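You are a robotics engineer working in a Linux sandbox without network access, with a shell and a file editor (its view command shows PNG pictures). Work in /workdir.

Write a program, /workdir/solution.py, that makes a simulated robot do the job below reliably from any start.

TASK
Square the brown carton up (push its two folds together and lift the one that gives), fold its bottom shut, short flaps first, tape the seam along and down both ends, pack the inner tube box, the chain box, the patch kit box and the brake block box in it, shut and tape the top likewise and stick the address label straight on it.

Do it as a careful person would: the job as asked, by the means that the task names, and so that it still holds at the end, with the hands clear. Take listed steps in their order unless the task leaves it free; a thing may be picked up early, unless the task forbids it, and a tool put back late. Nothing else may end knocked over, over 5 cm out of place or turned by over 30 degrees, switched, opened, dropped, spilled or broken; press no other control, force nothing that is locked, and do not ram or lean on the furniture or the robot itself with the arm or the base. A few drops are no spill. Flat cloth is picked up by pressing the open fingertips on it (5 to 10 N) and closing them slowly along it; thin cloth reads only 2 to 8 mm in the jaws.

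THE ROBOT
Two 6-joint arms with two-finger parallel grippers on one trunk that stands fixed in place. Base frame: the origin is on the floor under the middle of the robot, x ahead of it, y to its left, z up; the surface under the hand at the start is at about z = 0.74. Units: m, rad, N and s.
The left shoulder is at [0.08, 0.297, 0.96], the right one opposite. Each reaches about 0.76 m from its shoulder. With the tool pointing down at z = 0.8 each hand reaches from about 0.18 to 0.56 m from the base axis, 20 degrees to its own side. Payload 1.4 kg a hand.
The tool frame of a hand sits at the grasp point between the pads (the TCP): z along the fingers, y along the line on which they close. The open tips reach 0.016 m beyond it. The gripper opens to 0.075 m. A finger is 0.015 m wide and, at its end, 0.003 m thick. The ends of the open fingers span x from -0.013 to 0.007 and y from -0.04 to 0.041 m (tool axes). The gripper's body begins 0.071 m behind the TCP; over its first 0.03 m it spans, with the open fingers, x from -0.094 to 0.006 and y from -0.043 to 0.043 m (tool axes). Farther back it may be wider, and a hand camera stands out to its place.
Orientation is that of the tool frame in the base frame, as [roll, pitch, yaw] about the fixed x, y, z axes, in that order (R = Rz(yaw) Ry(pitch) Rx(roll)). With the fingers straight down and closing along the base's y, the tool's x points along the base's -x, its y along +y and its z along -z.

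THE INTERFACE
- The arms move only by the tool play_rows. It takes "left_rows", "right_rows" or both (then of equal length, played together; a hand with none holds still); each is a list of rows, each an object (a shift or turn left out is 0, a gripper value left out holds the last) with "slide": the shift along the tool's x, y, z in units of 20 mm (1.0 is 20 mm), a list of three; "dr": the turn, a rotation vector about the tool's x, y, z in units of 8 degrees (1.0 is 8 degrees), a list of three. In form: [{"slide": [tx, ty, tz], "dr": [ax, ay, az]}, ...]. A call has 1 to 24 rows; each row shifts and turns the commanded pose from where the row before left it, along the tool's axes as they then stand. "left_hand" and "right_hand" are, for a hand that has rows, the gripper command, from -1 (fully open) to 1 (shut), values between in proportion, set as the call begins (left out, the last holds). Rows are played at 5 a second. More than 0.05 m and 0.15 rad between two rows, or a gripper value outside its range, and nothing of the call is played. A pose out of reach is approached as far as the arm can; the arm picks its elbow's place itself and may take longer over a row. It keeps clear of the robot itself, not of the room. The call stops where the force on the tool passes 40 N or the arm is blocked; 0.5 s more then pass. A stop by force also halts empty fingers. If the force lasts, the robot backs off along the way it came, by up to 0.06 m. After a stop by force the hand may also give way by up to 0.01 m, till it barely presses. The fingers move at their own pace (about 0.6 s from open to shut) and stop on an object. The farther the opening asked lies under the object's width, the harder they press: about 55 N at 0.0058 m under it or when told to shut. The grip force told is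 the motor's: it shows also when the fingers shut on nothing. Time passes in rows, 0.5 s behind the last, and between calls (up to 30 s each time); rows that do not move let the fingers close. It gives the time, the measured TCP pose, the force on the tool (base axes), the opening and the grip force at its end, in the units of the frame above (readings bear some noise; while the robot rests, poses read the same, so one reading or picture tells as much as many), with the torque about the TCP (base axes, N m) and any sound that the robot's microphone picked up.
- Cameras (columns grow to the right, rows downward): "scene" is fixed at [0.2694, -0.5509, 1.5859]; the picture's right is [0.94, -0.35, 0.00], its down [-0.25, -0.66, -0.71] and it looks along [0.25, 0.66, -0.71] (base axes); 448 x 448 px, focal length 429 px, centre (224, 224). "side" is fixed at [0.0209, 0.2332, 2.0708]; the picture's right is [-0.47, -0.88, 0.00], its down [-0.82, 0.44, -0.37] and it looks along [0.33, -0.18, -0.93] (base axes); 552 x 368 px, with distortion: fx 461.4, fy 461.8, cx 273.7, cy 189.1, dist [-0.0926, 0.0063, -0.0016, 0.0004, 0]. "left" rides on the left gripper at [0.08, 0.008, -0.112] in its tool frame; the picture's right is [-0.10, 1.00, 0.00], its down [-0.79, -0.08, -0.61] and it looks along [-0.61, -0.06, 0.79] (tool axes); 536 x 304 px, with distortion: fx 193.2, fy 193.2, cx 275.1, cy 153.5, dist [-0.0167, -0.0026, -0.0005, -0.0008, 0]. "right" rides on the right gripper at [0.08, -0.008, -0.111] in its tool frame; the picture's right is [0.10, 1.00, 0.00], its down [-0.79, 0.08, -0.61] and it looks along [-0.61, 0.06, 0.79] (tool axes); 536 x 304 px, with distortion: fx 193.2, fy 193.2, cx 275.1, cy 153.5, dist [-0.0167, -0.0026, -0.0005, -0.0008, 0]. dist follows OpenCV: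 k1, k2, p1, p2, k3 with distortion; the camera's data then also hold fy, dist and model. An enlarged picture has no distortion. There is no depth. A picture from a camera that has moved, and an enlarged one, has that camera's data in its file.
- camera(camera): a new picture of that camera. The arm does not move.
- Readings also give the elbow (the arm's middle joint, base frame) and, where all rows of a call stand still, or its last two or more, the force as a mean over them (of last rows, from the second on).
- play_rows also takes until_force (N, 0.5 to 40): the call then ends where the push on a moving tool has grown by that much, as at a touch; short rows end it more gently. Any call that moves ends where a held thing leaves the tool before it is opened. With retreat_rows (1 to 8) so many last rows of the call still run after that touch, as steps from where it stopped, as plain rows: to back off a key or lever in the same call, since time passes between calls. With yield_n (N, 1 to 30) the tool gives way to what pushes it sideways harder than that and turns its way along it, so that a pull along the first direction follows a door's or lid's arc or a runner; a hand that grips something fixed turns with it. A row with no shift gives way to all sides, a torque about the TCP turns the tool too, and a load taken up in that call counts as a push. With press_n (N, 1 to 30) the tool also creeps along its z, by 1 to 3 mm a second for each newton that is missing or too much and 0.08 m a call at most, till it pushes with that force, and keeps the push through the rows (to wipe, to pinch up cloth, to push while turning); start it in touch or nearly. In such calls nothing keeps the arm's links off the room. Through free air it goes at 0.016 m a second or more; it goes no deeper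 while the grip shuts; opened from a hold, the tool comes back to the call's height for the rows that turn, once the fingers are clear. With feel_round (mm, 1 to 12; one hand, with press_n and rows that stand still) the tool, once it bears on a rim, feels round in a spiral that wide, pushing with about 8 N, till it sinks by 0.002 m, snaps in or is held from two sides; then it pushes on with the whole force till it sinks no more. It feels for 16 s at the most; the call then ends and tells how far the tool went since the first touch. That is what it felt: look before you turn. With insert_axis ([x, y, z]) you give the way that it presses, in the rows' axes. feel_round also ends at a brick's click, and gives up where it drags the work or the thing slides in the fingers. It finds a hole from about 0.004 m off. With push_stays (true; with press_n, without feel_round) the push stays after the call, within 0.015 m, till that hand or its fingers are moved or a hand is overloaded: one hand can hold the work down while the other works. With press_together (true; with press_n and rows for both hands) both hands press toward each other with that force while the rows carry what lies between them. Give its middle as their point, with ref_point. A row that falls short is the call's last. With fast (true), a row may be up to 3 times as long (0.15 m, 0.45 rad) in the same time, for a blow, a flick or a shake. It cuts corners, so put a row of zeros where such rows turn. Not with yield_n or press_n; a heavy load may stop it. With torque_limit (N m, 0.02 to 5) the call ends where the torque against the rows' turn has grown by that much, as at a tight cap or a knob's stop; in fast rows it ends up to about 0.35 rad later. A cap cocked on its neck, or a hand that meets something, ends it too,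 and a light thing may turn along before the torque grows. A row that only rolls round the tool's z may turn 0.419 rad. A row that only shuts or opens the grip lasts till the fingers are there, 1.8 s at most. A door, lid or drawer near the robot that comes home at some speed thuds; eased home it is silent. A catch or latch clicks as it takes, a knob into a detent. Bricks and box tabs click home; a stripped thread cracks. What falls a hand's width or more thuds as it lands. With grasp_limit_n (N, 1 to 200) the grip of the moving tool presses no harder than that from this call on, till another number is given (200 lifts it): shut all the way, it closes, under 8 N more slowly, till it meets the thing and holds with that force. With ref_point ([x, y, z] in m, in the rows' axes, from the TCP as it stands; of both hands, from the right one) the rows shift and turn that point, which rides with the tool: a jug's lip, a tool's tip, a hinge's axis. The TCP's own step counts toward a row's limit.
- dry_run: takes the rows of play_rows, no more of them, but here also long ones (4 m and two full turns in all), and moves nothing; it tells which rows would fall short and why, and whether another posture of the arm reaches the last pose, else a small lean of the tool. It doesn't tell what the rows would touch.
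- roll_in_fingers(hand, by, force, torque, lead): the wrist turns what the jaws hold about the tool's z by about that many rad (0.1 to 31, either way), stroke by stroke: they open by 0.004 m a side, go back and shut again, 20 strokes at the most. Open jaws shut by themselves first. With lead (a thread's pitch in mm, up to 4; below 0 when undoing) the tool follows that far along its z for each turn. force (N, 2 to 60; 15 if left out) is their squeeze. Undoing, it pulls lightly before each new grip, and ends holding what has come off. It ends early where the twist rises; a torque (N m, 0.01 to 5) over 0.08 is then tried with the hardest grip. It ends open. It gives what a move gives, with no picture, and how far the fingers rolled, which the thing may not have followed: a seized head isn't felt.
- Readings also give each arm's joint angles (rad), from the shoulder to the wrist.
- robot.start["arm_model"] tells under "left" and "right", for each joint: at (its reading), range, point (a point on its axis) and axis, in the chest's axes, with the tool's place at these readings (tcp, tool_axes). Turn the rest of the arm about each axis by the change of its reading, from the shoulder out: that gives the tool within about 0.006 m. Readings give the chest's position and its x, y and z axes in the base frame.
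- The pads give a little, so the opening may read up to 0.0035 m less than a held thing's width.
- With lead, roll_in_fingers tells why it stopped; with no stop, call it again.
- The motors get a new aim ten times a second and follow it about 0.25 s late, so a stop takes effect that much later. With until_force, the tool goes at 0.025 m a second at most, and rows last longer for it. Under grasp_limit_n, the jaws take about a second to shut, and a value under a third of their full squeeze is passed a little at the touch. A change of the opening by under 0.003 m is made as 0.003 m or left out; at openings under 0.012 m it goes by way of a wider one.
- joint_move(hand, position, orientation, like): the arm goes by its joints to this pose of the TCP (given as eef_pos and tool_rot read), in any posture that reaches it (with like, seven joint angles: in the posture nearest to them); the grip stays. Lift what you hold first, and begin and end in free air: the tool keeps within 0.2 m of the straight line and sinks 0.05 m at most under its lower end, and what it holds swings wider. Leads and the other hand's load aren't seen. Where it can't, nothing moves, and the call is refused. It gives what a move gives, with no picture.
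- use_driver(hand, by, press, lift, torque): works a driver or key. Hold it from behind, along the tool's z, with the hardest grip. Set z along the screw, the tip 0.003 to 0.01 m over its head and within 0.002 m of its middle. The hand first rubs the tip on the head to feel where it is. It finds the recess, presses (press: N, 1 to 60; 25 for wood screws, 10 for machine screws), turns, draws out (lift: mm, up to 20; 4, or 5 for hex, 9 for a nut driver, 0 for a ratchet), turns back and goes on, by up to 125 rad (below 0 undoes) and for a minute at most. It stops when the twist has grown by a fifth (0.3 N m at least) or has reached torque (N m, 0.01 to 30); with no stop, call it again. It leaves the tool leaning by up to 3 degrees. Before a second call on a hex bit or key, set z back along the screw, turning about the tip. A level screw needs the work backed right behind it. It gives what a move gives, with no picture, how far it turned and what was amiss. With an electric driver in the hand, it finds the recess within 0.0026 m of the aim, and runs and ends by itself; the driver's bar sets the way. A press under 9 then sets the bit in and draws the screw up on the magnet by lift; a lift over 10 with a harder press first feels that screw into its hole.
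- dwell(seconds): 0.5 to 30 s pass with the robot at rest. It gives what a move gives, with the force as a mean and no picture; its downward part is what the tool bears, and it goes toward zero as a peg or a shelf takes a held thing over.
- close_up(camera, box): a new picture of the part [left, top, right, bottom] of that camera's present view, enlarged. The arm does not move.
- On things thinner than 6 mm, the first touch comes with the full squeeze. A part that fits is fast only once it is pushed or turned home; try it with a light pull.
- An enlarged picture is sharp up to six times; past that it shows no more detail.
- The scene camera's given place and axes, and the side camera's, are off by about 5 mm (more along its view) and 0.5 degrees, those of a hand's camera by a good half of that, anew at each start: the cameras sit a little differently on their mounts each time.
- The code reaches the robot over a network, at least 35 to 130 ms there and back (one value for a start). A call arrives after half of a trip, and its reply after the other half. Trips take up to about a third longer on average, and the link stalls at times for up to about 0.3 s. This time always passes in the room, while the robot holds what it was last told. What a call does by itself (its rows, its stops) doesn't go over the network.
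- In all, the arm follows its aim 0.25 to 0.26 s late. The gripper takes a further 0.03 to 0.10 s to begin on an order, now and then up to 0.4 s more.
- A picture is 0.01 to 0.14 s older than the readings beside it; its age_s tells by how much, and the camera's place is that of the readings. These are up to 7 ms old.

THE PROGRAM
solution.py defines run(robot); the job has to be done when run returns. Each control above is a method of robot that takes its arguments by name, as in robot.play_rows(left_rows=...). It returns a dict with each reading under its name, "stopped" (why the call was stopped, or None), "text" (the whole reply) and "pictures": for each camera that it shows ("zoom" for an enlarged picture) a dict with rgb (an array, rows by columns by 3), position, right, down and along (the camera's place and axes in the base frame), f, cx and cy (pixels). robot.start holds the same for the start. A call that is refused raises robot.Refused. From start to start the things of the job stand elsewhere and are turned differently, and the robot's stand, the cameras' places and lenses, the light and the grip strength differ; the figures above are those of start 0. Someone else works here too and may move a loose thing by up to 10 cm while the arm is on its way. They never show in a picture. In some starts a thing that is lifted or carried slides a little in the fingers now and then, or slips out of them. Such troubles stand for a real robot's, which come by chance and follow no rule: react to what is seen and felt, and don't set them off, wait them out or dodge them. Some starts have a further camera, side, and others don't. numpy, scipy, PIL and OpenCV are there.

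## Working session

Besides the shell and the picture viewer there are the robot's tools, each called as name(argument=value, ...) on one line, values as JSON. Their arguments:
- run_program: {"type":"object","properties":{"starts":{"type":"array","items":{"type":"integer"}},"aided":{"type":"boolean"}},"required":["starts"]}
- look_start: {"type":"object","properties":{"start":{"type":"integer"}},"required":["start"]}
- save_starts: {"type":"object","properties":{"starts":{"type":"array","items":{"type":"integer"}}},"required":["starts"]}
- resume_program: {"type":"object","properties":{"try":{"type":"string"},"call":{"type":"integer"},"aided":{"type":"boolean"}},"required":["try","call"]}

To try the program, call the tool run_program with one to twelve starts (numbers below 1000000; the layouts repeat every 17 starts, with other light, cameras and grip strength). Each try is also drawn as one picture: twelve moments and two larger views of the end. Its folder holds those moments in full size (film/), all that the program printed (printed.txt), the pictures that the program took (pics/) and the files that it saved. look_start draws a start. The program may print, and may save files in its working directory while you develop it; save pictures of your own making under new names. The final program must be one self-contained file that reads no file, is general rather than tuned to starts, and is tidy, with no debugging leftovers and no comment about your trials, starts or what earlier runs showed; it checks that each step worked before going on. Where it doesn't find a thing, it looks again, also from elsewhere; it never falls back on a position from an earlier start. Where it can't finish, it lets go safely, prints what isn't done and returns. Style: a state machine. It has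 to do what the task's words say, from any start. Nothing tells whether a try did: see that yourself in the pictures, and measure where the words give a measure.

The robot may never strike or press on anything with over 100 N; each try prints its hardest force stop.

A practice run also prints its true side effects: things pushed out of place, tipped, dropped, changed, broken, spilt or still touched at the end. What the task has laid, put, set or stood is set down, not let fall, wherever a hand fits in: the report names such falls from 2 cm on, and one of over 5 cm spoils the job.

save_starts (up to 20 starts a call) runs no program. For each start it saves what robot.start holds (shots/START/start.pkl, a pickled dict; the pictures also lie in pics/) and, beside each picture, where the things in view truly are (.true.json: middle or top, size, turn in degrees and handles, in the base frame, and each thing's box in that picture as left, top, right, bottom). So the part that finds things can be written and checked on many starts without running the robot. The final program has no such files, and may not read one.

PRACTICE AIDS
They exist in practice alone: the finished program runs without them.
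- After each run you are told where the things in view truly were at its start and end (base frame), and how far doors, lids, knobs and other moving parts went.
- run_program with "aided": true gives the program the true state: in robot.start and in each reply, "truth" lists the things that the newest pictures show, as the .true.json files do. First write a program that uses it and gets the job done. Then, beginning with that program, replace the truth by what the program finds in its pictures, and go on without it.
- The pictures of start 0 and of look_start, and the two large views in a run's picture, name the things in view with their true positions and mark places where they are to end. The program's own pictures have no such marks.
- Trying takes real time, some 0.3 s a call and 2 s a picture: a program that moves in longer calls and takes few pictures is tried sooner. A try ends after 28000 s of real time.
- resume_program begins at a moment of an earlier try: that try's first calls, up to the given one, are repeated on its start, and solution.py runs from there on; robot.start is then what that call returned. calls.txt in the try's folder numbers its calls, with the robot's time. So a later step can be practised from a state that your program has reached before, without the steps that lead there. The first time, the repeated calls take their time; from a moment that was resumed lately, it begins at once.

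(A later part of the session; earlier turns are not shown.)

```bash
cd /workdir; sed -n 1,400p src/60_steps.py
```

```text
# ---------------------------------------------------------------- the job

Held = namedtuple('Held', 'name hold home')
FOLD_RISES = (0, 0.0015, -0.001, 0.0025, -0.002)    # heights at which the right fold is tried, from its middle
CREEP = 0.02    # how far the flat carton goes to the left as it is opened
SQUARE = 68     # the corner angle from which the carton can be stood up
TRACKS = (0, 0.007, -0.007)     # how far beside the seam the roller is aimed, in turn, until the tape takes
TRIES = 12      # how often a state may come round without the job getting on


def grip_for(name):
    """How hard a thing is gripped, in N."""
    return 15 if name in SLOTS else 200


class Job:
    """The state machine. Each state is a method that does one step, checks it, and gives the next state."""

    def __init__(self, robot):
        self.hands = Hands(robot)
        self.left, self.right = self.hands.arms
        self.world = World()
        self.eyes = Eyes(self.hands, self.world)
        self.held = {}              # by arm
        self.gun_home = None        # where the gun lay before it was taken
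        self.gun_ready = None       # where it was laid for taping
        self.intended = []          # the pose that the carton is being carried to
        self.rises = cycle(FOLD_RISES)
        self.seam = None            # the aim with which the left hand holds the long flaps down
        self.track = 0              # how far beside the seam the roller is aimed
        self.passes = Counter()     # how often each end has been gone over with the gun
        self.first = None           # the long flap that is to be folded first
        self.taped = set()
        self.unpacked = list(SLOTS)
        self.label_spot = None      # where on the lid the label was laid
        self.labelled = False
        self.doubts = []            # what has been left although it was not seen to be right

    def run(self):
        state, visits = self.survey, Counter()
        while state:
            key = state, len(self.taped), len(self.unpacked)
            visits[key] += 1
            state = self.attempt(state if visits[key] <= TRIES else self.finish)

    def attempt(self, state):
        try:
            return state()
        except Trouble as trouble:
            print(f'{state.__name__}: {trouble}')
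            return self.retrieve_gun if self.seam and isinstance(trouble, Slip) else self.take_stock

    def survey(self):
        self.eyes.survey()
        return self.lay_gun_ready

    def take_stock(self):
        """After trouble: let go, look at everything anew, and tell from that which step is due."""
        world, eyes = self.world, self.eyes
        if not eyes.surveyed:
            return self.survey
        self.seam = None
        self.let_go(self.hands.arms, keep='label')
        pictures = eyes.look_round(world.carton.centre, world.everything() + sprung_back(world.carton).blocks(), 2)
        eyes.seek('carton', [world.carton, *self.intended, sprung_back(world.carton)], pictures)
        self.intended = []
        for name in [name for name in ('gun', *SLOTS) if name in world.things]:
            if world.carton.holds(eyes.seek(name, [world.things[name]], pictures, TUMBLED).centre) and name in SLOTS:
                self.note_packed(name)
        if TOP not in self.taped and not self.gun_is_ready():
            return self.lay_gun_ready
        return self.step_due()

    def step_due(self):
        carton, end = self.world.carton, self.end_in_work()
        if not carton.upper_end():
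            return self.stand_up if carton.corner > SQUARE else self.square_up if carton.corner > 12 else self.open_up
        if carton.upper_end() != end:
            return self.lay_on_side
        if self.held:
            within_reach = laying_plan(self.world, self.hands.arms, carton, self.held[self.left].hold)[1] < TIGHT
            return self.lay_label if within_reach else self.draw_carton
        if end not in self.taped and carton.is_shut():
            return self.check_tape
        if carton.is_loose() and abs(carton.corner - 90) > 10 or not self.workable(carton):
            return self.true_up if carton.is_loose() else self.stand_up
        if end == TOP and self.unpacked:
            return self.pack
        if end not in self.taped:
            return self.fold_again if min(carton.flaps[side, end] for side in SHORT_SIDES) > 78 else self.fold_short_flaps
        return self.return_gun if self.gun_home else self.press_label if self.label_spot else self.take_label

    def finish(self):
        try:
            self.let_go(self.hands.arms)
        except Trouble as trouble:
            print(f'letting go: {trouble}')
        undone = [f'shutting and taping the {name}' for end, name in ((BOTTOM, 'bottom'), (TOP, 'top')) if end not in self.taped]
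        undone += [f'packing the {name}' for name in self.unpacked]
        undone += ['putting the tape gun back'] * bool(self.gun_home) + ['sticking the label on'] * (not self.labelled)
        print('Not done: ' + ', '.join(undone + self.doubts) if undone + self.doubts else 'Done.')

    # ---- what the states share

    def end_in_work(self):
        return TOP if BOTTOM in self.taped else BOTTOM

    def workable(self, carton, limit=TIGHT):
        boxes = self.unpacked if carton.upper_end() == TOP else []
        return can_work(self.world, self.hands.arms, carton, boxes, TOP in self.taped, limit)

    def approach(self, name, plan, opening):
        """Bring hands to the first of their planned aims; give the rest, fitted to a last look at the thing."""
        thing = self.world.things[name]
        for _ in range(4):
            paths = plan(thing)
            for arm, path in paths.items():
                self.hands.travel(arm, path[0], self.world.everything(), opening)
            self.hands.settle(*paths)
            before, thing = thing, self.eyes.find(name)
            if apart(before, thing) < 0.012:
                return [[carried(aim, before, thing) for aim in path] for path in paths.values()]
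        raise Trouble(f'the {name} does not stay where it was seen')

    def stand_back(self, *arms):
        """Take hands up and out of the way; one that the other bars goes after it."""
        for arm in arms[:-1]:
            with suppress(Trouble):
                self.hands.travel(arm, arm.raised(), self.world.everything())
        for arm in arms[::-1]:
            self.hands.travel(arm, arm.raised(), self.world.everything())

    def note_held(self, arm, name, hold, home):
        self.held[arm] = Held(name, hold, home)
        arm.load(hold, *load_of(name, home))

    def note_gripped(self, arm, name, at):
        thing = self.world.things.pop(name)
        self.note_held(arm, name, carried(arm.measured(at), thing, ORIGIN), thing)

    def note_laid(self, arm, pose):
        self.world.things[self.held.pop(arm).name] = pose
        arm.unload()

    def check_hold(self, arm):
        """The hold that a hand now has on its thing, which may have slid in the fingers."""
        name, hold, home = self.held[arm]
        arm.unload()
        self.note_held(arm, name, self.eyes.find_held(arm, name, hold, home), home)
        return self.held[arm].hold

    def release(self, arm, way, goal, play):
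        """Take the held thing along a way and down onto its goal, open the jaws by some play, and come back."""
        hands = self.hands
        for aim in way:
            hands.move({arm: aim}, step=0.015)
            hands.settle(arm)
        depth = hands.feel_ahead(arm, -UP, 1.2 * FEEL_FROM, FEEL_FROM / 5)
        self.note_laid(arm, goal)
        hands.move({arm: shifted(way[-1], -depth * UP, -1.5 * UP)}, step=0.005)
        hands.grip(arm, min(OPEN, hands.width(arm) + play))
        hands.move({arm: way[::-1]}, step=0.015)

    def put_down(self, arm, goal, height=0.07):
        """Lay the held thing on the table, coming down from this height."""
        hands, world, (name, hold, _) = self.hands, self.world, self.held[arm]
        hands.travel(arm, shifted(placed(hold, goal), height * UP), world.everything())
        aim = placed(self.check_hold(arm), goal)
        way = [shifted(aim, above * UP) for above in (height, FEEL_FROM)]
        self.release(arm, best_of([(way, way_cost(arm, way, world.all_but()))], f'put the {name} down'), goal, 0.024)
        hands.move({arm: shifted(aim, 0.08 * UP)})
        return self.eyes.find(name)

    def draw_back(self, arm):
        """Lift a hand out of the open carton, or ease one that is close to something back along its fingers."""
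        here, carton = arm.measured(TIP), self.world.things.get('carton')
        if carton and self.unpacked and carton.holds(here.point):
            way_out = [aim for aim in way_in(arm, here, carton.floor())[::-1] if aim.point[2] >= here.point[2]]
            self.hands.move({arm: way_out}, step=0.012)
        elif carton and clearance(*arm.spheres(arm.true_joints(arm.read)), self.world.everything()) < 0.015:
            away = 0.015 * unit(here.point - carton.centre) + 0.01 * UP - 0.035 * here.axes[:, 2] * (arm not in self.held)
            self.hands.move({arm: [here, shifted(here, away)]}, step=0.01)

    def let_go(self, arms, keep=None):
        """Draw hands off whatever they touch, lay down what they hold, and raise them."""
        hands, world = self.hands, self.world
        for arm, (name, hold, home) in list(self.held.items()):
            if name != 'label' and hands.grip(arm, 0, grip_for(name)) < 0.012:
                fallen = pose_held(arm, hold, home)
                self.note_laid(arm, home._replace(centre=vec(*fallen.centre[:2], home.centre[2]),
                                                  axes=turn(UP, bearing(fallen.axes[:, 0]))))
        for arm in arms:
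            if arm not in self.held and hands.bites(arm):
                hands.grip(arm, min(OPEN, hands.width(arm) + 0.018))
        for arm in arms:
            with suppress(Trouble):
                self.draw_back(arm)
        self.stand_back(*[arm for arm in arms if arm not in self.held])
        for arm, (name, hold, home) in list(self.held.items()):
            if name != 'label':
                self.put_down(arm, free_place(world, arm, name, hold, home))
            elif name != keep:
                hands.travel(arm, label_aim(home, hold, *LABEL_DOWN[0]), world.everything())
                self.release(arm, [label_aim(home, hold, *place) for place in LABEL_DOWN[:-1]], home, 0.008)
            self.stand_back(arm)
        hands.caution = 0.0

    # ---- the gun

    def take_gun(self, holds, costs):
        """Grip the gun by the best of some holds, given what each costs in the work that follows."""
        def plan(gun):
            aim = placed(best_of(zip(holds, costs + gun_costs(self.world, self.right, gun, holds)), 'take the gun'), gun)
            return {self.right: [shifted(aim, 0.07 * UP), aim]}

        way, = self.approach('gun', plan, GUN_JAWS)
        self.hands.move({self.right: way}, step=0.015)
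        self.hands.settle(self.right)
        if not 0.017 < self.hands.grip(self.right, 0) < 0.027:
            raise Trouble('the jaws missed the handle of the gun')
        self.gun_home = self.gun_home or self.world.things['gun']
        self.note_gripped(self.right, 'gun', ZERO)

    def move_gun(self, goal):
        """Lift the gun a little and lay it down nearby; tell how far from its goal it comes to lie."""
        self.take_gun(GUN_HOLDS, np.arange(len(GUN_HOLDS)) / 4 + gun_costs(self.world, self.right, goal, GUN_HOLDS))
        self.hands.move({self.right: shifted(self.right.aim, 0.03 * UP)}, step=0.012)
        return apart(self.put_down(self.right, goal, 0.03), goal)

    def gun_is_ready(self):
        return self.gun_ready and apart(self.world.things['gun'], self.gun_ready) < 0.03

    def lay_gun_ready(self):
        if self.move_gun(gun_aside(self.world, self.right, self.world.things['gun'])) > 0.04:
            raise Trouble('the gun does not lie where it was laid')
        self.gun_ready = self.world.things['gun']
        return self.tape if self.seam else self.step_due()

    def retrieve_gun(self):
        """Get the gun ready to be gripped anew, while the left hand goes on holding the seam."""
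        self.hands.move({self.left: self.seam}, step=0.008)
        self.let_go([self.right])
        gun = self.world.things['gun']
        self.eyes.seek('gun', [gun], self.eyes.look_round(gun.centre, self.world.everything(), 2), TUMBLED)
        return self.tape if self.gun_is_ready() else self.lay_gun_ready

    def return_gun(self):
        if self.move_gun(self.gun_home) > 0.03:
            raise Trouble('the gun is not back in its place')
        self.gun_home = None
        return self.take_label

    # ---- squaring up

    def slide_flat(self):
        """Press the carton flat and slide it, if need be, to where both hands get at its folds; tell if it fell short."""
        world, arms, carton = self.world, self.hands.arms, self.world.carton
        options = []
        for ahead, left, part in zip(*grid(np.arange(-0.12, 0.13, 0.03), np.arange(-0.18, 0.1, 0.03), (0, 0.5, 1))):
            pose = carton.changed(carton.centre + vec(ahead, left, 0),
                                  turn(UP, part * (90 - bearing(carton.along()))) @ carton.axes)
            way = apart(pose, carton)
            options.append((pose, 400 * (pose.centre[0] - WORK_SPOT[0]) ** 2 + 10 * way + 2 * (way > 0.003)))

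        def rate(pose):
            cost = fold_spot(world, arms, opened(pose, 2), CREEP)[1]
            return pose, cost + (cost < UNFIT and squaring_plan(world, arms, opened(slid_along(pose, CREEP), 28))[1] / 2)

        goal = best_of([search(options, rate, 3, None)], 'reach the folds')
        if apart(goal, carton) <= 0.003:
            return False

        def plan(lying):
            flat, rise = opened(lying, 2), WIDTH * np.sin(lying.corner * DEG)
            return {arm: best_of([drag_plan(arm, flat.centre + 0.13 * arm.side * flat.along() + 0.005 * UP, flat, opened(goal, 2),
                                            world.clutter(), 5, rise * (0.75 - arm.side / 4))], 'slide the carton') for arm in arms}

        self.hands.move(dict(zip(arms, self.approach('carton', plan, 0))), step=0.012)
        return apart(self.eyes.find('carton', goal), goal) > 0.005

    def squeeze_folds(self):
        """Feel for the two folds, push them together and lift the right one; tell whether the carton opened."""
        hands, world, left, right = self.hands, self.world, self.left, self.right
        spot, backs, heights = None, dict.fromkeys(hands.arms, 0.012), dict.fromkeys(hands.arms, 0)

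        def plan(flat):
            nonlocal spot
            spot = best_of([fold_spot(world, hands.arms, flat)], 'reach the folds')
            return {arm: [fold_aim(arm, flat, spot, 2, 0, backs[arm], 0.03)] for arm in hands.arms}

        def on_fold(arm, corner, squeeze, back=0.0, above=0.0):
            aim = fold_aim(arm, carton, spot, corner, squeeze, backs[arm] + back, heights[arm] + above)
            return aim._replace(force=aim.force - 3 * UP * (arm is left and not above))

        def on_folds(*moments):
            return {arm: [on_fold(arm, *moment) for moment in moments] for arm in hands.arms}

        self.approach('carton', plan, 0)
        carton = world.carton
        heights = hands.feel_table({arm: on_fold(arm, 0, 0) for arm in hands.arms})
        heights[right] += next(self.rises)
        hands.move({left: on_fold(left, 2, 0), right: on_fold(right, 2, 0, -0.008, 0.001)}, step=0.005)
        hands.settle(right, within=0.001)
        backs[right] -= 0.008 + hands.feel_ahead(right, carton.along(), 0.04, 0.002)
        if backs[right] < -0.032:
            raise Trouble('the fingertips did not meet the folds')
        hands.move({right: on_fold(right, 2, 0, 0.002)})
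        hands.settle(right, within=0.0007, tries=4)
        hands.move(on_folds((2, 0, -0.001), (2, 3), (2, 19)), step=0.006)
        hands.move(on_folds((14, 19)), step=0.004)
        pushed = slid_along(carton, backs[left])
        if self.eyes.find('carton', opened(pushed, 14), tilted(opened(pushed, 2), 5), opened(pushed, 2)).corner < 7:
            hands.move(on_folds((2, 19), (2, 0, 0.01, 0.012), (2, 0, 0.012, 0.03)), step=0.008)
            self.eyes.find('carton', opened(pushed, 2))
            return False
        hands.move(on_folds(*[(angle, max(3, 190 / angle)) for angle in np.linspace(14, 90, 9)]), step=0.008)
        hands.move(on_folds(*[(angle, 1) for angle in range(80, 20, -10)], (27, 0, 0.03, 0.004)), step=0.012)
        return self.eyes.find('carton', opened(pushed, 27)).corner > 12

    def open_up(self):
        """Open the flat carton at its folds, which have to be met to a millimetre or two."""
        for _ in range(3):
            if not self.slide_flat():
                break
        if not any(self.squeeze_folds() for _ in range(2)):
            raise Trouble('neither fold gives')
        return self.square_up

    def square_up(self):
        """Take the opened carton well past square, for it springs back by some fifty degrees."""
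        hands, world, left, right, square = self.hands, self.world, self.left, self.right, None

        def plan(carton):
            nonlocal square
            ways, square = best_of([squaring_plan(world, hands.arms, carton)], 'reach the folds')
            return ways

        if squaring_plan(world, hands.arms, world.carton)[1] >= 4 * TIGHT:
            self.slide_flat()
            return self.step_due()
        stopping, pushing = self.approach('carton', plan, 0)
        hands.grip(right, ASTRIDE)
        self.intended = [square]
        hands.move({left: stopping[:10], right: pushing[:10]}, step=0.008)
        hands.move({left: stopping[10:]}, step=0.015)
        hands.move({right: pushing[10:13]}, step=0.008)
        hands.move({right: pushing[13:]}, step=0.006)
        if self.eyes.find('carton', square, opened(square, 50)).corner < SQUARE:
            raise Trouble('the carton does not stay square')
        return self.stand_up

    # ---- turning the carton

    def carry(self, goal, tip=0):
        """Squeeze the carton between the fingertips, tip it about its long axis, and set it down at a goal."""
        hands, world = self.hands, self.world

        def plan(carton):
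            return {arm: best_of([squeeze_plan(world, arm, tipping(carton, goal, tip))], 'turn the carton')
                    for arm in hands.arms}

        paths = dict(zip(hands.arms, self.approach('carton', plan, 0)))
        if world.carton.corner < SQUARE:
            raise Trouble('the carton has not stayed square')
        self.intended = [tipping(world.carton, goal, tip)[-1].resting()]
        hands.move({arm: path[:3] for arm, path in paths.items()}, step=0.005)
        hands.move({arm: path[3:-3] for arm, path in paths.items()}, step=0.01)
        hands.move({arm: path[-3:] for arm, path in paths.items()}, step=0.006)
        return self.eyes.find('carton', *self.intended, world.carton.toward(goal, 1))

    def places(self, carton):
        """Poses on the table that have room for this carton, each with a cost for lying far from the best."""
        course = 86 + carton.course() - carton.squared().course()
        poses = [carton.at(vec(x, y), course + more) for x, y, more in
                 zip(*grid(np.arange(0.32, 0.5, 0.02), np.arange(-0.14, -0.03, 0.02), (-4, 0, 4)))]
        return [(pose, 40 * norm(pose.centre[:2] - WORK_SPOT) + 0.15 * abs(pose.course() - course))
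                for pose in poses if self.world.has_room_for(pose, 0.02)]

    def work_place(self, carton, cost_of_getting):
        """The best of the places to which this carton can be got and where the next work can be done on it."""
        def rate(pose):
            cost = cost_of_getting(pose)
            return pose, cost * (cost > TIGHT) if cost < UNFIT and self.workable(pose) else UNFIT

        return best_of([search(self.places(carton), rate, 0)], 'work on the carton')

    def lay_on_side(self):
        """Tip the standing carton onto a wall, where it can then be stood on its other end."""
        world, arms, carton = self.world, self.hands.arms, self.world.carton

        def rate(option):
            pose, tip = option
            return option, (carrying_cost(world, arms, carton, pose, tip)
                            + carrying_cost(world, arms, pose, pose.tipped(tip), tip))

        options = [((pose, tip), cost) for tip in (90, -90) for pose, cost in self.places(carton.tipped(tip))]
        if self.carry(*best_of([search(options, rate, 6)], 'turn the carton')).upper_end():
            raise Trouble('the carton did not lie down')
        return self.stand_up
```

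```bash
cd /workdir; sed -n 400,770p src/60_steps.py
```

```text
    def stand_up(self):
        """Stand the carton with the right end up, at a place where the next work can be done on it."""
        world, carton, tip = self.world, self.world.carton, tip_for(self.world.carton, self.end_in_work())
        goal = self.work_place(carton.tipped(tip), lambda pose: carrying_cost(world, self.hands.arms, carton, pose, tip))
        if self.carry(goal, tip).upper_end() != self.end_in_work():
            raise Trouble('the carton does not stand as it should')
        return self.step_due()

    def true_up(self):
        """Take the standing tube by its short flaps, and draw it square and to a place where it can be shut."""
        hands, world = self.hands, self.world
        goal = self.work_place(world.carton.squared(), lambda pose: truing_plan(world, hands.arms, world.carton, pose)[1])
        paths = dict(zip(hands.arms, self.approach('carton', lambda carton: best_of(
            [truing_plan(world, hands.arms, carton, goal)], 'square the carton'), 0.034)))
        hands.move({arm: path[:2] for arm, path in paths.items()}, step=0.012)
        if min(hands.grip(arm, 0) for arm in paths) < 0.0012:
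            raise Trouble('the jaws missed a flap')
        self.intended = [goal]
        hands.move({arm: path[2:-1] for arm, path in paths.items()}, step=0.008)
        hands.move({}, grip=dict.fromkeys(paths, 0.025), rest=3)
        hands.move({arm: path[-1] for arm, path in paths.items()})
        self.eyes.find('carton', goal)
        return self.step_due()

    # ---- shutting an end

    def fold_short_flaps(self):
        """Fold both short flaps in at once, then let the left jaws hold both down."""
        hands, world, left, right = self.hands, self.world, self.left, self.right
        side, end = world.carton.left_side(), world.carton.upper_end()

        def plan(carton):
            if not self.workable(carton, UNFIT):
                raise Trouble('the carton cannot be shut where it stands')
            self.first = min(LONG_SIDES, key=lambda first: shutting_cost(world, left, right, carton, first))
            spanning = swept(left, span_plan(world, left, carton.squared(), self.first)[0][-1:], OPEN)
            return {left: best_of([short_flap_plan(world, left, carton, side, 0.062)], 'fold a flap'),
                    right: best_of([short_flap_plan(world, right, carton, 2 - side, 0.052, spanning)], 'fold a flap')}

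        left_way, right_way = self.approach('carton', plan, 0)
        hands.move({left: left_way, right: right_way}, step=0.008)
        hands.move({left: left_way[-3:3:-1]})
        carton = self.eyes.find('carton', world.carton.squared().bent([side], 60).bent([2 - side], 102))
        span = best_of([span_plan(world, left, carton, self.first)], 'hold the short flaps')
        hands.travel(left, span[0], world.everything(), OPEN)
        hands.settle(left)
        hands.move({left: span}, step=0.008)
        hands.move({right: shifted(right.aim, 0.03 * UP - 0.07 * right.aim.axes[:, 2])})
        carton = self.eyes.find('carton', carton.bent(SHORT_SIDES, 95))
        if min(carton.flaps[k, end] for k in SHORT_SIDES) < 80:
            raise Trouble('a short flap sprang up')
        return self.fold_long_flaps

    def pinch(self, arm, side, plan):
        """Take a long flap between the jaws; give the aims that bend it and draw off it."""
        others = self.hands.spheres_of_other(arm)
        way, = self.approach('carton', lambda carton: {arm: best_of(
            [plan(self.world, arm, carton, side, others)], 'bend a flap')}, 0.034)
        self.hands.move({arm: way[:2]}, step=0.012)
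        if self.hands.grip(arm, 0) < 0.0012:
            raise Trouble('the jaws missed a flap')
        return way[2:]

    def fold_long_flaps(self):
        """Bend the long flaps in; the right jaws bend the first over the held short ones, and keep hold of it."""
        hands, world, left, right = self.hands, self.world, self.left, self.right
        first, second, end = self.first, 4 - self.first, world.carton.upper_end()
        way = self.pinch(right, first, first_bend_plan)
        hands.move({right: way[:-2]}, step=0.008)
        if left.aim.force.any():
            hands.move({left: shifted(left.aim, 0.1 * UP + 0.01 * world.carton.wall(second).axes[:, 0])})
        hands.move({right: way[-1]}, step=0.008)
        self.eyes.find('carton', world.carton.bent([first], FIRST_BEND).bent(SHORT_SIDES, 88))
        way = self.pinch(left, second, second_bend_plan)
        hands.move({left: way[:-1]}, step=0.008)
        hands.grip(left, 0.025)
        hands.move({left: way[-1]})
        self.eyes.find('carton', world.carton.bent([second], 30))
        return self.hold_seam

    def fold_again(self):
        """Go on from long flaps that have been let go of."""
        carton = self.world.carton
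        if carton.is_shut(47):
            return self.hold_seam
        self.first = min(LONG_SIDES, key=lambda first: long_flaps_cost(self.world, *self.hands.arms, carton, first))
        return self.fold_long_flaps

    def hold_seam(self):
        """Press both long flaps down with the left jaws, which take the first one over from the right."""
        hands, world, left, right = self.hands, self.world, self.left, self.right
        carton = world.carton
        taping = swept(with_gun(right, TAPING_HOLDS[3]), [roller_aim(TAPING_HOLDS[3], carton.lid(), *TAPE_OVER[-1])])
        way, openings = best_of([seam_plan(world, left, carton, hands.spheres_of_other(left), taping)], 'hold the seam')
        hands.travel(left, way[0], world.everything(), openings[0])
        hands.settle(left)
        for i, (aim, opening) in enumerate(zip(way[1:], openings[1:])):
            if i == 4 and hands.bites(right):
                hands.grip(right, 0.022)
                edge = LENGTH / 2 + (right.aim.point - carton.centre) @ carton.along()
                hands.move({right: shifted(right.aim, -(edge + 0.055) * carton.along())}, step=0.01)
            hands.move({left: aim}, step=0.008, grip={left: opening})
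        shortfall = (left.measured(left.aim.at).point - left.aim.point)[2]
        if shortfall > 0.01 or not self.eyes.find('carton', carton.bent(range(4), 90)).is_shut():
            raise Trouble('the long flaps did not go down')
        self.seam = left.aim
        return self.tape

    def rolling(self, *places):
        """The aims that put the gun's roller at places on the carton."""
        lid = self.world.carton.lid()
        lid = lid._replace(centre=lid.centre + self.track * lid.axes[:, 1])
        return [roller_aim(self.held[self.right].hold, lid, *place) for place in places]

    def roll(self, places, shift=ZERO):
        """Take the roller through places, shifted in the lid's frame; give where in that frame it has come to."""
        lid, right = self.world.carton.lid(), self.right
        self.hands.move({right: [shifted(aim, lid.axes @ shift, aim.force) for aim in self.rolling(*places)]}, step=0.007)
        return (right.measured(right.aim.at).point - lid.centre) @ lid.axes

    def taping_slope(self):
        return best_of([taping_plan(self.world, *self.hands.arms, self.world.carton.lid(), [self.held[self.right].hold])],
                       'tape the seam')[1]

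    def start_tape(self, track):
        """Roll up the right end wall and along half of the seam; tell by the sound whether the tape took."""
        hands, self.track = self.hands, track
        hands.move({self.right: self.rolling(TAPE_BEFORE)}, step=0.012)
        hands.settle(self.right)
        hands.listen()
        wall = self.roll(TAPE_UP)[0]
        if abs(wall + WALL_RUN) > 0.015:
            raise Trouble('the roller did not meet the end wall')
        if 'rip' not in hands.listen():
            return False
        if not any(self.roll([place])[0] > wall + 0.016 for place in TAPE_CLIMB) or self.roll(TAPE_OVER)[0] < -0.04:
            raise Trouble('the roller did not get over the edge')
        sounds = hands.listen()
        if 'rip' in sounds and 'snap' not in sounds:
            return True
        self.roll(TAPE_BACK)
        return False

    def tape(self):
        """Take the gun and start the tape, while the left hand holds the seam."""
        hands, world, left, right = self.hands, self.world, self.left, self.right
        costs = vec(*[taping_plan(world, left, right, world.carton.lid(), [hold])[1] for hold in TAPING_HOLDS])
        self.take_gun(TAPING_HOLDS, costs + 0.1 * np.minimum(maximum_filter1d(costs, 3), TIGHT))    # the hold may come out askew
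        gripped = self.held[right]
        hands.move({right: shifted(right.aim, 0.08 * UP)}, step=0.015)
        self.approach('carton', lambda carton: {right: self.rolling(TAPE_BEFORE)}, None)
        if norm(rotation_vector(gripped.hold.axes.T @ self.check_hold(right).axes)) > 6 * DEG:
            raise Slip('the gun has turned in the fingers')
        self.note_held(right, *gripped)     # while nothing has slid, this is truer than what the picture tells
        self.taping_slope()
        if not any(map(self.start_tape, np.roll(TRACKS, -self.passes[world.carton.upper_end()]))):
            raise Trouble('the tape does not take')
        return self.tape_far_end

    def tape_far_end(self):
        """Roll on along the seam and down the left end wall, where the left hand braces the carton, and tear the tape off."""
        hands, world, left, right = self.hands, self.world, self.left, self.right
        carton, slope, self.seam = world.carton, self.taping_slope(), None
        hands.move({left: [shifted(left.aim, ZERO), shifted(left.aim, 0.03 * UP + 0.05 * carton.along())]}, step=0.012)
        self.stand_back(left)
        seen = self.eyes.find('carton')
        if apart(seen, carton) > 0.02 or not seen.is_shut():
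            raise Trouble('the carton did not stay shut and in its place')
        felt = np.clip(self.roll(tape_along(slope))[2] - ROLLER_RADIUS, -0.01, 0.008) * UP
        (over, brace), = self.approach('carton', lambda carton: {left: best_of([brace_plan(
            world, left, carton.lid(), swept(right, self.rolling(*tape_round(slope), *tape_down(slope))))], 'brace the carton')}, 0)
        hands.move({left: [shifted(brace, ZERO), brace]}, step=0.006)
        hands.listen()
        self.roll(tape_round(slope)[:1], felt)
        if 'rip' not in hands.listen():
            self.roll(tape_along(slope)[1:] + tape_round(slope)[:1], felt - 0.005 * UP)
        self.roll(tape_round(slope)[1:2], felt)
        if all(self.roll(tape_round(slope, beyond)[2:], felt)[2] > felt[2] - 0.005 for beyond in (0.008, 0.016, 0.026)):
            raise Trouble('the roller did not get over the edge')
        if self.roll(tape_down(slope), felt)[2] > felt[2] - 0.03:
            raise Trouble('the roller did not get down the end wall')
        self.passes[carton.upper_end()] += 1
        hands.move({left: [shifted(brace, ZERO), over]}, step=0.01)
        self.stand_back(left)
        hands.move({right: self.rolling(*TAPE_OFF)}, step=0.015)
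        self.put_down(right, self.held[right].home)
        return self.check_tape

    def check_tape(self):
        """See that the tape runs along the seam and down both end walls; else go over it again."""
        world, eyes = self.world, self.eyes
        self.stand_back(*self.hands.arms)
        carton = eyes.find('carton')
        shows = eyes.tape_shows()
        if shows[TAPE_FACES[:, 2] > 0].mean() < 0.15:
            world.things['carton'] = sprung_back(carton)
            eyes.find('carton')
            return self.step_due()
        if not shows.all():
            if self.passes[carton.upper_end()] < len(TRACKS):
                return self.hold_seam if self.workable(carton) else self.stand_up
            self.doubts.append('taping a seam without a gap')
        self.taped.add(carton.upper_end())
        world.things['carton'] = carton.bent(range(4), 90).changed(corner=90)
        return self.return_gun if TOP in self.taped else self.lay_on_side

    # ---- packing

    def note_packed(self, name):
        del self.world.things[name]
        self.unpacked.remove(name)

    def take_box(self, name):
        """Grip a box and lift it; give the arm, and the place on the table that the box goes to, if any."""
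        hands, world, half = self.hands, self.world, self.world.things[name].half
        arm = place = None

        def plan(box):
            nonlocal arm, place
            arm, hold, place = best_of([pack_plan(world, hands.arms, name)], f'pack the {name}')
            self.stand_back(hands.other(arm))
            return {arm: [shifted(placed(hold, box), 0.05 * UP), placed(hold, box)]}

        way, = self.approach(name, plan, jaws_for(world.things[name]))
        hands.move({arm: way}, step=0.012)
        hands.settle(arm)
        if abs(hands.grip(arm, 0, grip_for(name)) - 2 * half[1]) > 0.006:
            raise Trouble(f'the jaws missed the {name}')
        self.note_gripped(arm, name, TIP)
        hands.move({arm: shifted(arm.aim, 0.05 * UP)}, step=0.015)
        return arm, place

    def fetch_box(self):
        """Draw the next box out from where the jaws cannot get at it."""
        name, goal = self.unpacked[0], None

        def plan(box):
            nonlocal goal
            way, goal = best_of([fetch_plan(self.world, self.left, name)], f'fetch the {name}')
            return {self.left: way}

        self.stand_back(self.right)
        way, = self.approach(name, plan, 0)
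        self.hands.move({self.left: way}, step=0.008)
        if apart(self.world.things[name], self.eyes.find(name, goal)) < 0.015:
            raise Trouble(f'the {name} did not come along')
        return self.pack

    def pack(self):
        """Lay the next box in the carton, or else where the hand that packs it can get at it."""
        world, name = self.world, self.unpacked[0]
        if pack_plan(world, self.hands.arms, name)[1] >= TIGHT:
            return self.fetch_box if self.workable(world.carton) else self.stand_up
        arm, place = self.take_box(name)
        if place:
            self.put_down(arm, place)
            return self.pack

        def slot():
            way_round = turn(UP, 180 * (self.held[arm].hold.axes[0, 0] * arm.side < 0))
            return moved(SLOTS[name]._replace(axes=way_round), ORIGIN, world.carton.floor())

        def plan(carton):
            hold = self.held[arm].hold
            way = way_in(arm, placed(hold, slot()), carton.floor())
            return {arm: best_of([(way, slot_costs(world, arm, carton, name, stack([hold]), 0.004)[0])], f'pack the {name}')}

        self.approach('carton', plan, None)
        self.check_hold(arm)
        self.release(arm, plan(world.carton)[arm][:-1], slot(), 0.011)
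        if not self.eyes.find('carton').holds(self.eyes.find(name).centre):
            raise Trouble(f'the {name} is not in the carton')
        self.note_packed(name)
        self.stand_back(arm)
        return self.pack if self.unpacked else self.fold_short_flaps

    # ---- the label

    def take_label(self):
        """Pinch the end of the label that stands out of the feeder, and draw the label off."""
        hands, world, left, hold = self.hands, self.world, self.left, None

        def plan(label):
            nonlocal hold
            hold, way = best_of([peeling_plan(world, hands.arms, world.carton)], 'take the label')
            return {left: way}

        def pinched(aim):
            hands.move({left: aim}, grip={left: 0.014}, rest=2)
            with suppress(Trouble):     # the first touch on so thin a thing may trip the force stop
                hands.grip(left, 0)
            return hands.grip(left, 0) < 0.001

        self.stand_back(self.right)
        if not self.workable(self.eyes.find('carton')):
            return self.stand_up
        way, = self.approach('label', plan, 0.025)
        hands.move({left: way[:2]}, step=0.008)
        hands.settle(left)
        if not any(pinched(shifted(way[1], -back * world.things['label'].axes[:, 0])) for back in (0, 0.004, 0.008)):
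            raise Trouble('the jaws caught the lip of the feeder')
        self.note_held(left, 'label', hold, world.things.pop('label'))
        hands.move({left: way[2]}, step=0.006)
        home = self.held[left].home
        if self.eyes.sight('label', [home], self.eyes.glance(home.centre, 0.12), ZERO).trusted():
            self.note_laid(left, home)
            raise Trouble('the label stayed in the feeder')
        return self.lay_label

    def draw_carton(self):
        """With the label in the left hand, draw the carton by its lid to where the label can be laid."""
        hands, world, hold = self.hands, self.world, self.held[self.left].hold
        poses = [world.carton.at(vec(x, y), world.carton.course()) for x, y in
                 zip(*grid(np.arange(0.28, 0.52, 0.03), np.arange(-0.24, 0.1, 0.04)))]
        goal = best_of([(pose, laying_plan(world, hands.arms, pose, hold)[1] + UNFIT * (not world.has_room_for(pose)))
                        for pose in poses], 'lay the label')
        way, = self.approach('carton', lambda carton: {self.right: best_of(
            [drag_plan(self.right, carton.lid().centre, carton, goal, world.clutter(), 10)], 'draw the carton')}, 0)
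        hands.move({self.right: way}, step=0.008)
        self.eyes.find('carton', goal)
        self.stand_back(self.right)
        return self.lay_label

    def lay_label(self):
        """Lay the label on the lid, hanging end first, and let go of it while the other hand holds that end down."""
        hands, world, left, right = self.hands, self.world, self.left, self.right
        way, = self.approach('carton', lambda carton: {left: best_of(
            [laying_plan(world, hands.arms, carton, self.held[left].hold)], 'lay the label')}, None)
        hands.move({left: way[:1]})
        hands.settle(left)
        hands.move({left: way[1:5]}, step=0.005)
        left.unload()
        dab = best_of([dab_plan(world, right, label_place(world.carton), 0.035, hands.spheres_of_other(right))], 'press the label')
        hands.travel(right, dab[0], world.everything(), 0)
        hands.settle(right)
        hands.move({right: dab[1:3]}, step=0.006)
        hands.move({left: way[5]}, grip={left: 0.008}, rest=2)
        del self.held[left]
        self.label_spot = moved(label_place(world.carton), world.carton.lid(), ORIGIN)
        hands.move({left: way[6]}, step=0.006)
        hands.move({left: way[7]})
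        hands.move({right: dab[3:]}, step=0.01)
        return self.press_label

    def press_label(self):
        """Press the label on from end to end, and see that it lies straight."""
        hands, world, right = self.hands, self.world, self.right

        def label():
            return moved(self.label_spot, ORIGIN, world.carton.lid())

        self.stand_back(self.left)
        for along in (0.038, 0, -0.038):
            way, = self.approach('carton', lambda carton: {right: best_of([dab_plan(world, right, label(), along)], 'press the label')}, 0)
            hands.move({right: way}, step=0.008)
        seen = self.eyes.find('label', label())
        del world.things['label']
        self.labelled = abs(wrap(bearing(seen.axes[:, 0]) - world.carton.course(), 180)) < 8
        return self.finish


def run(robot):
    Job(robot).run()
```

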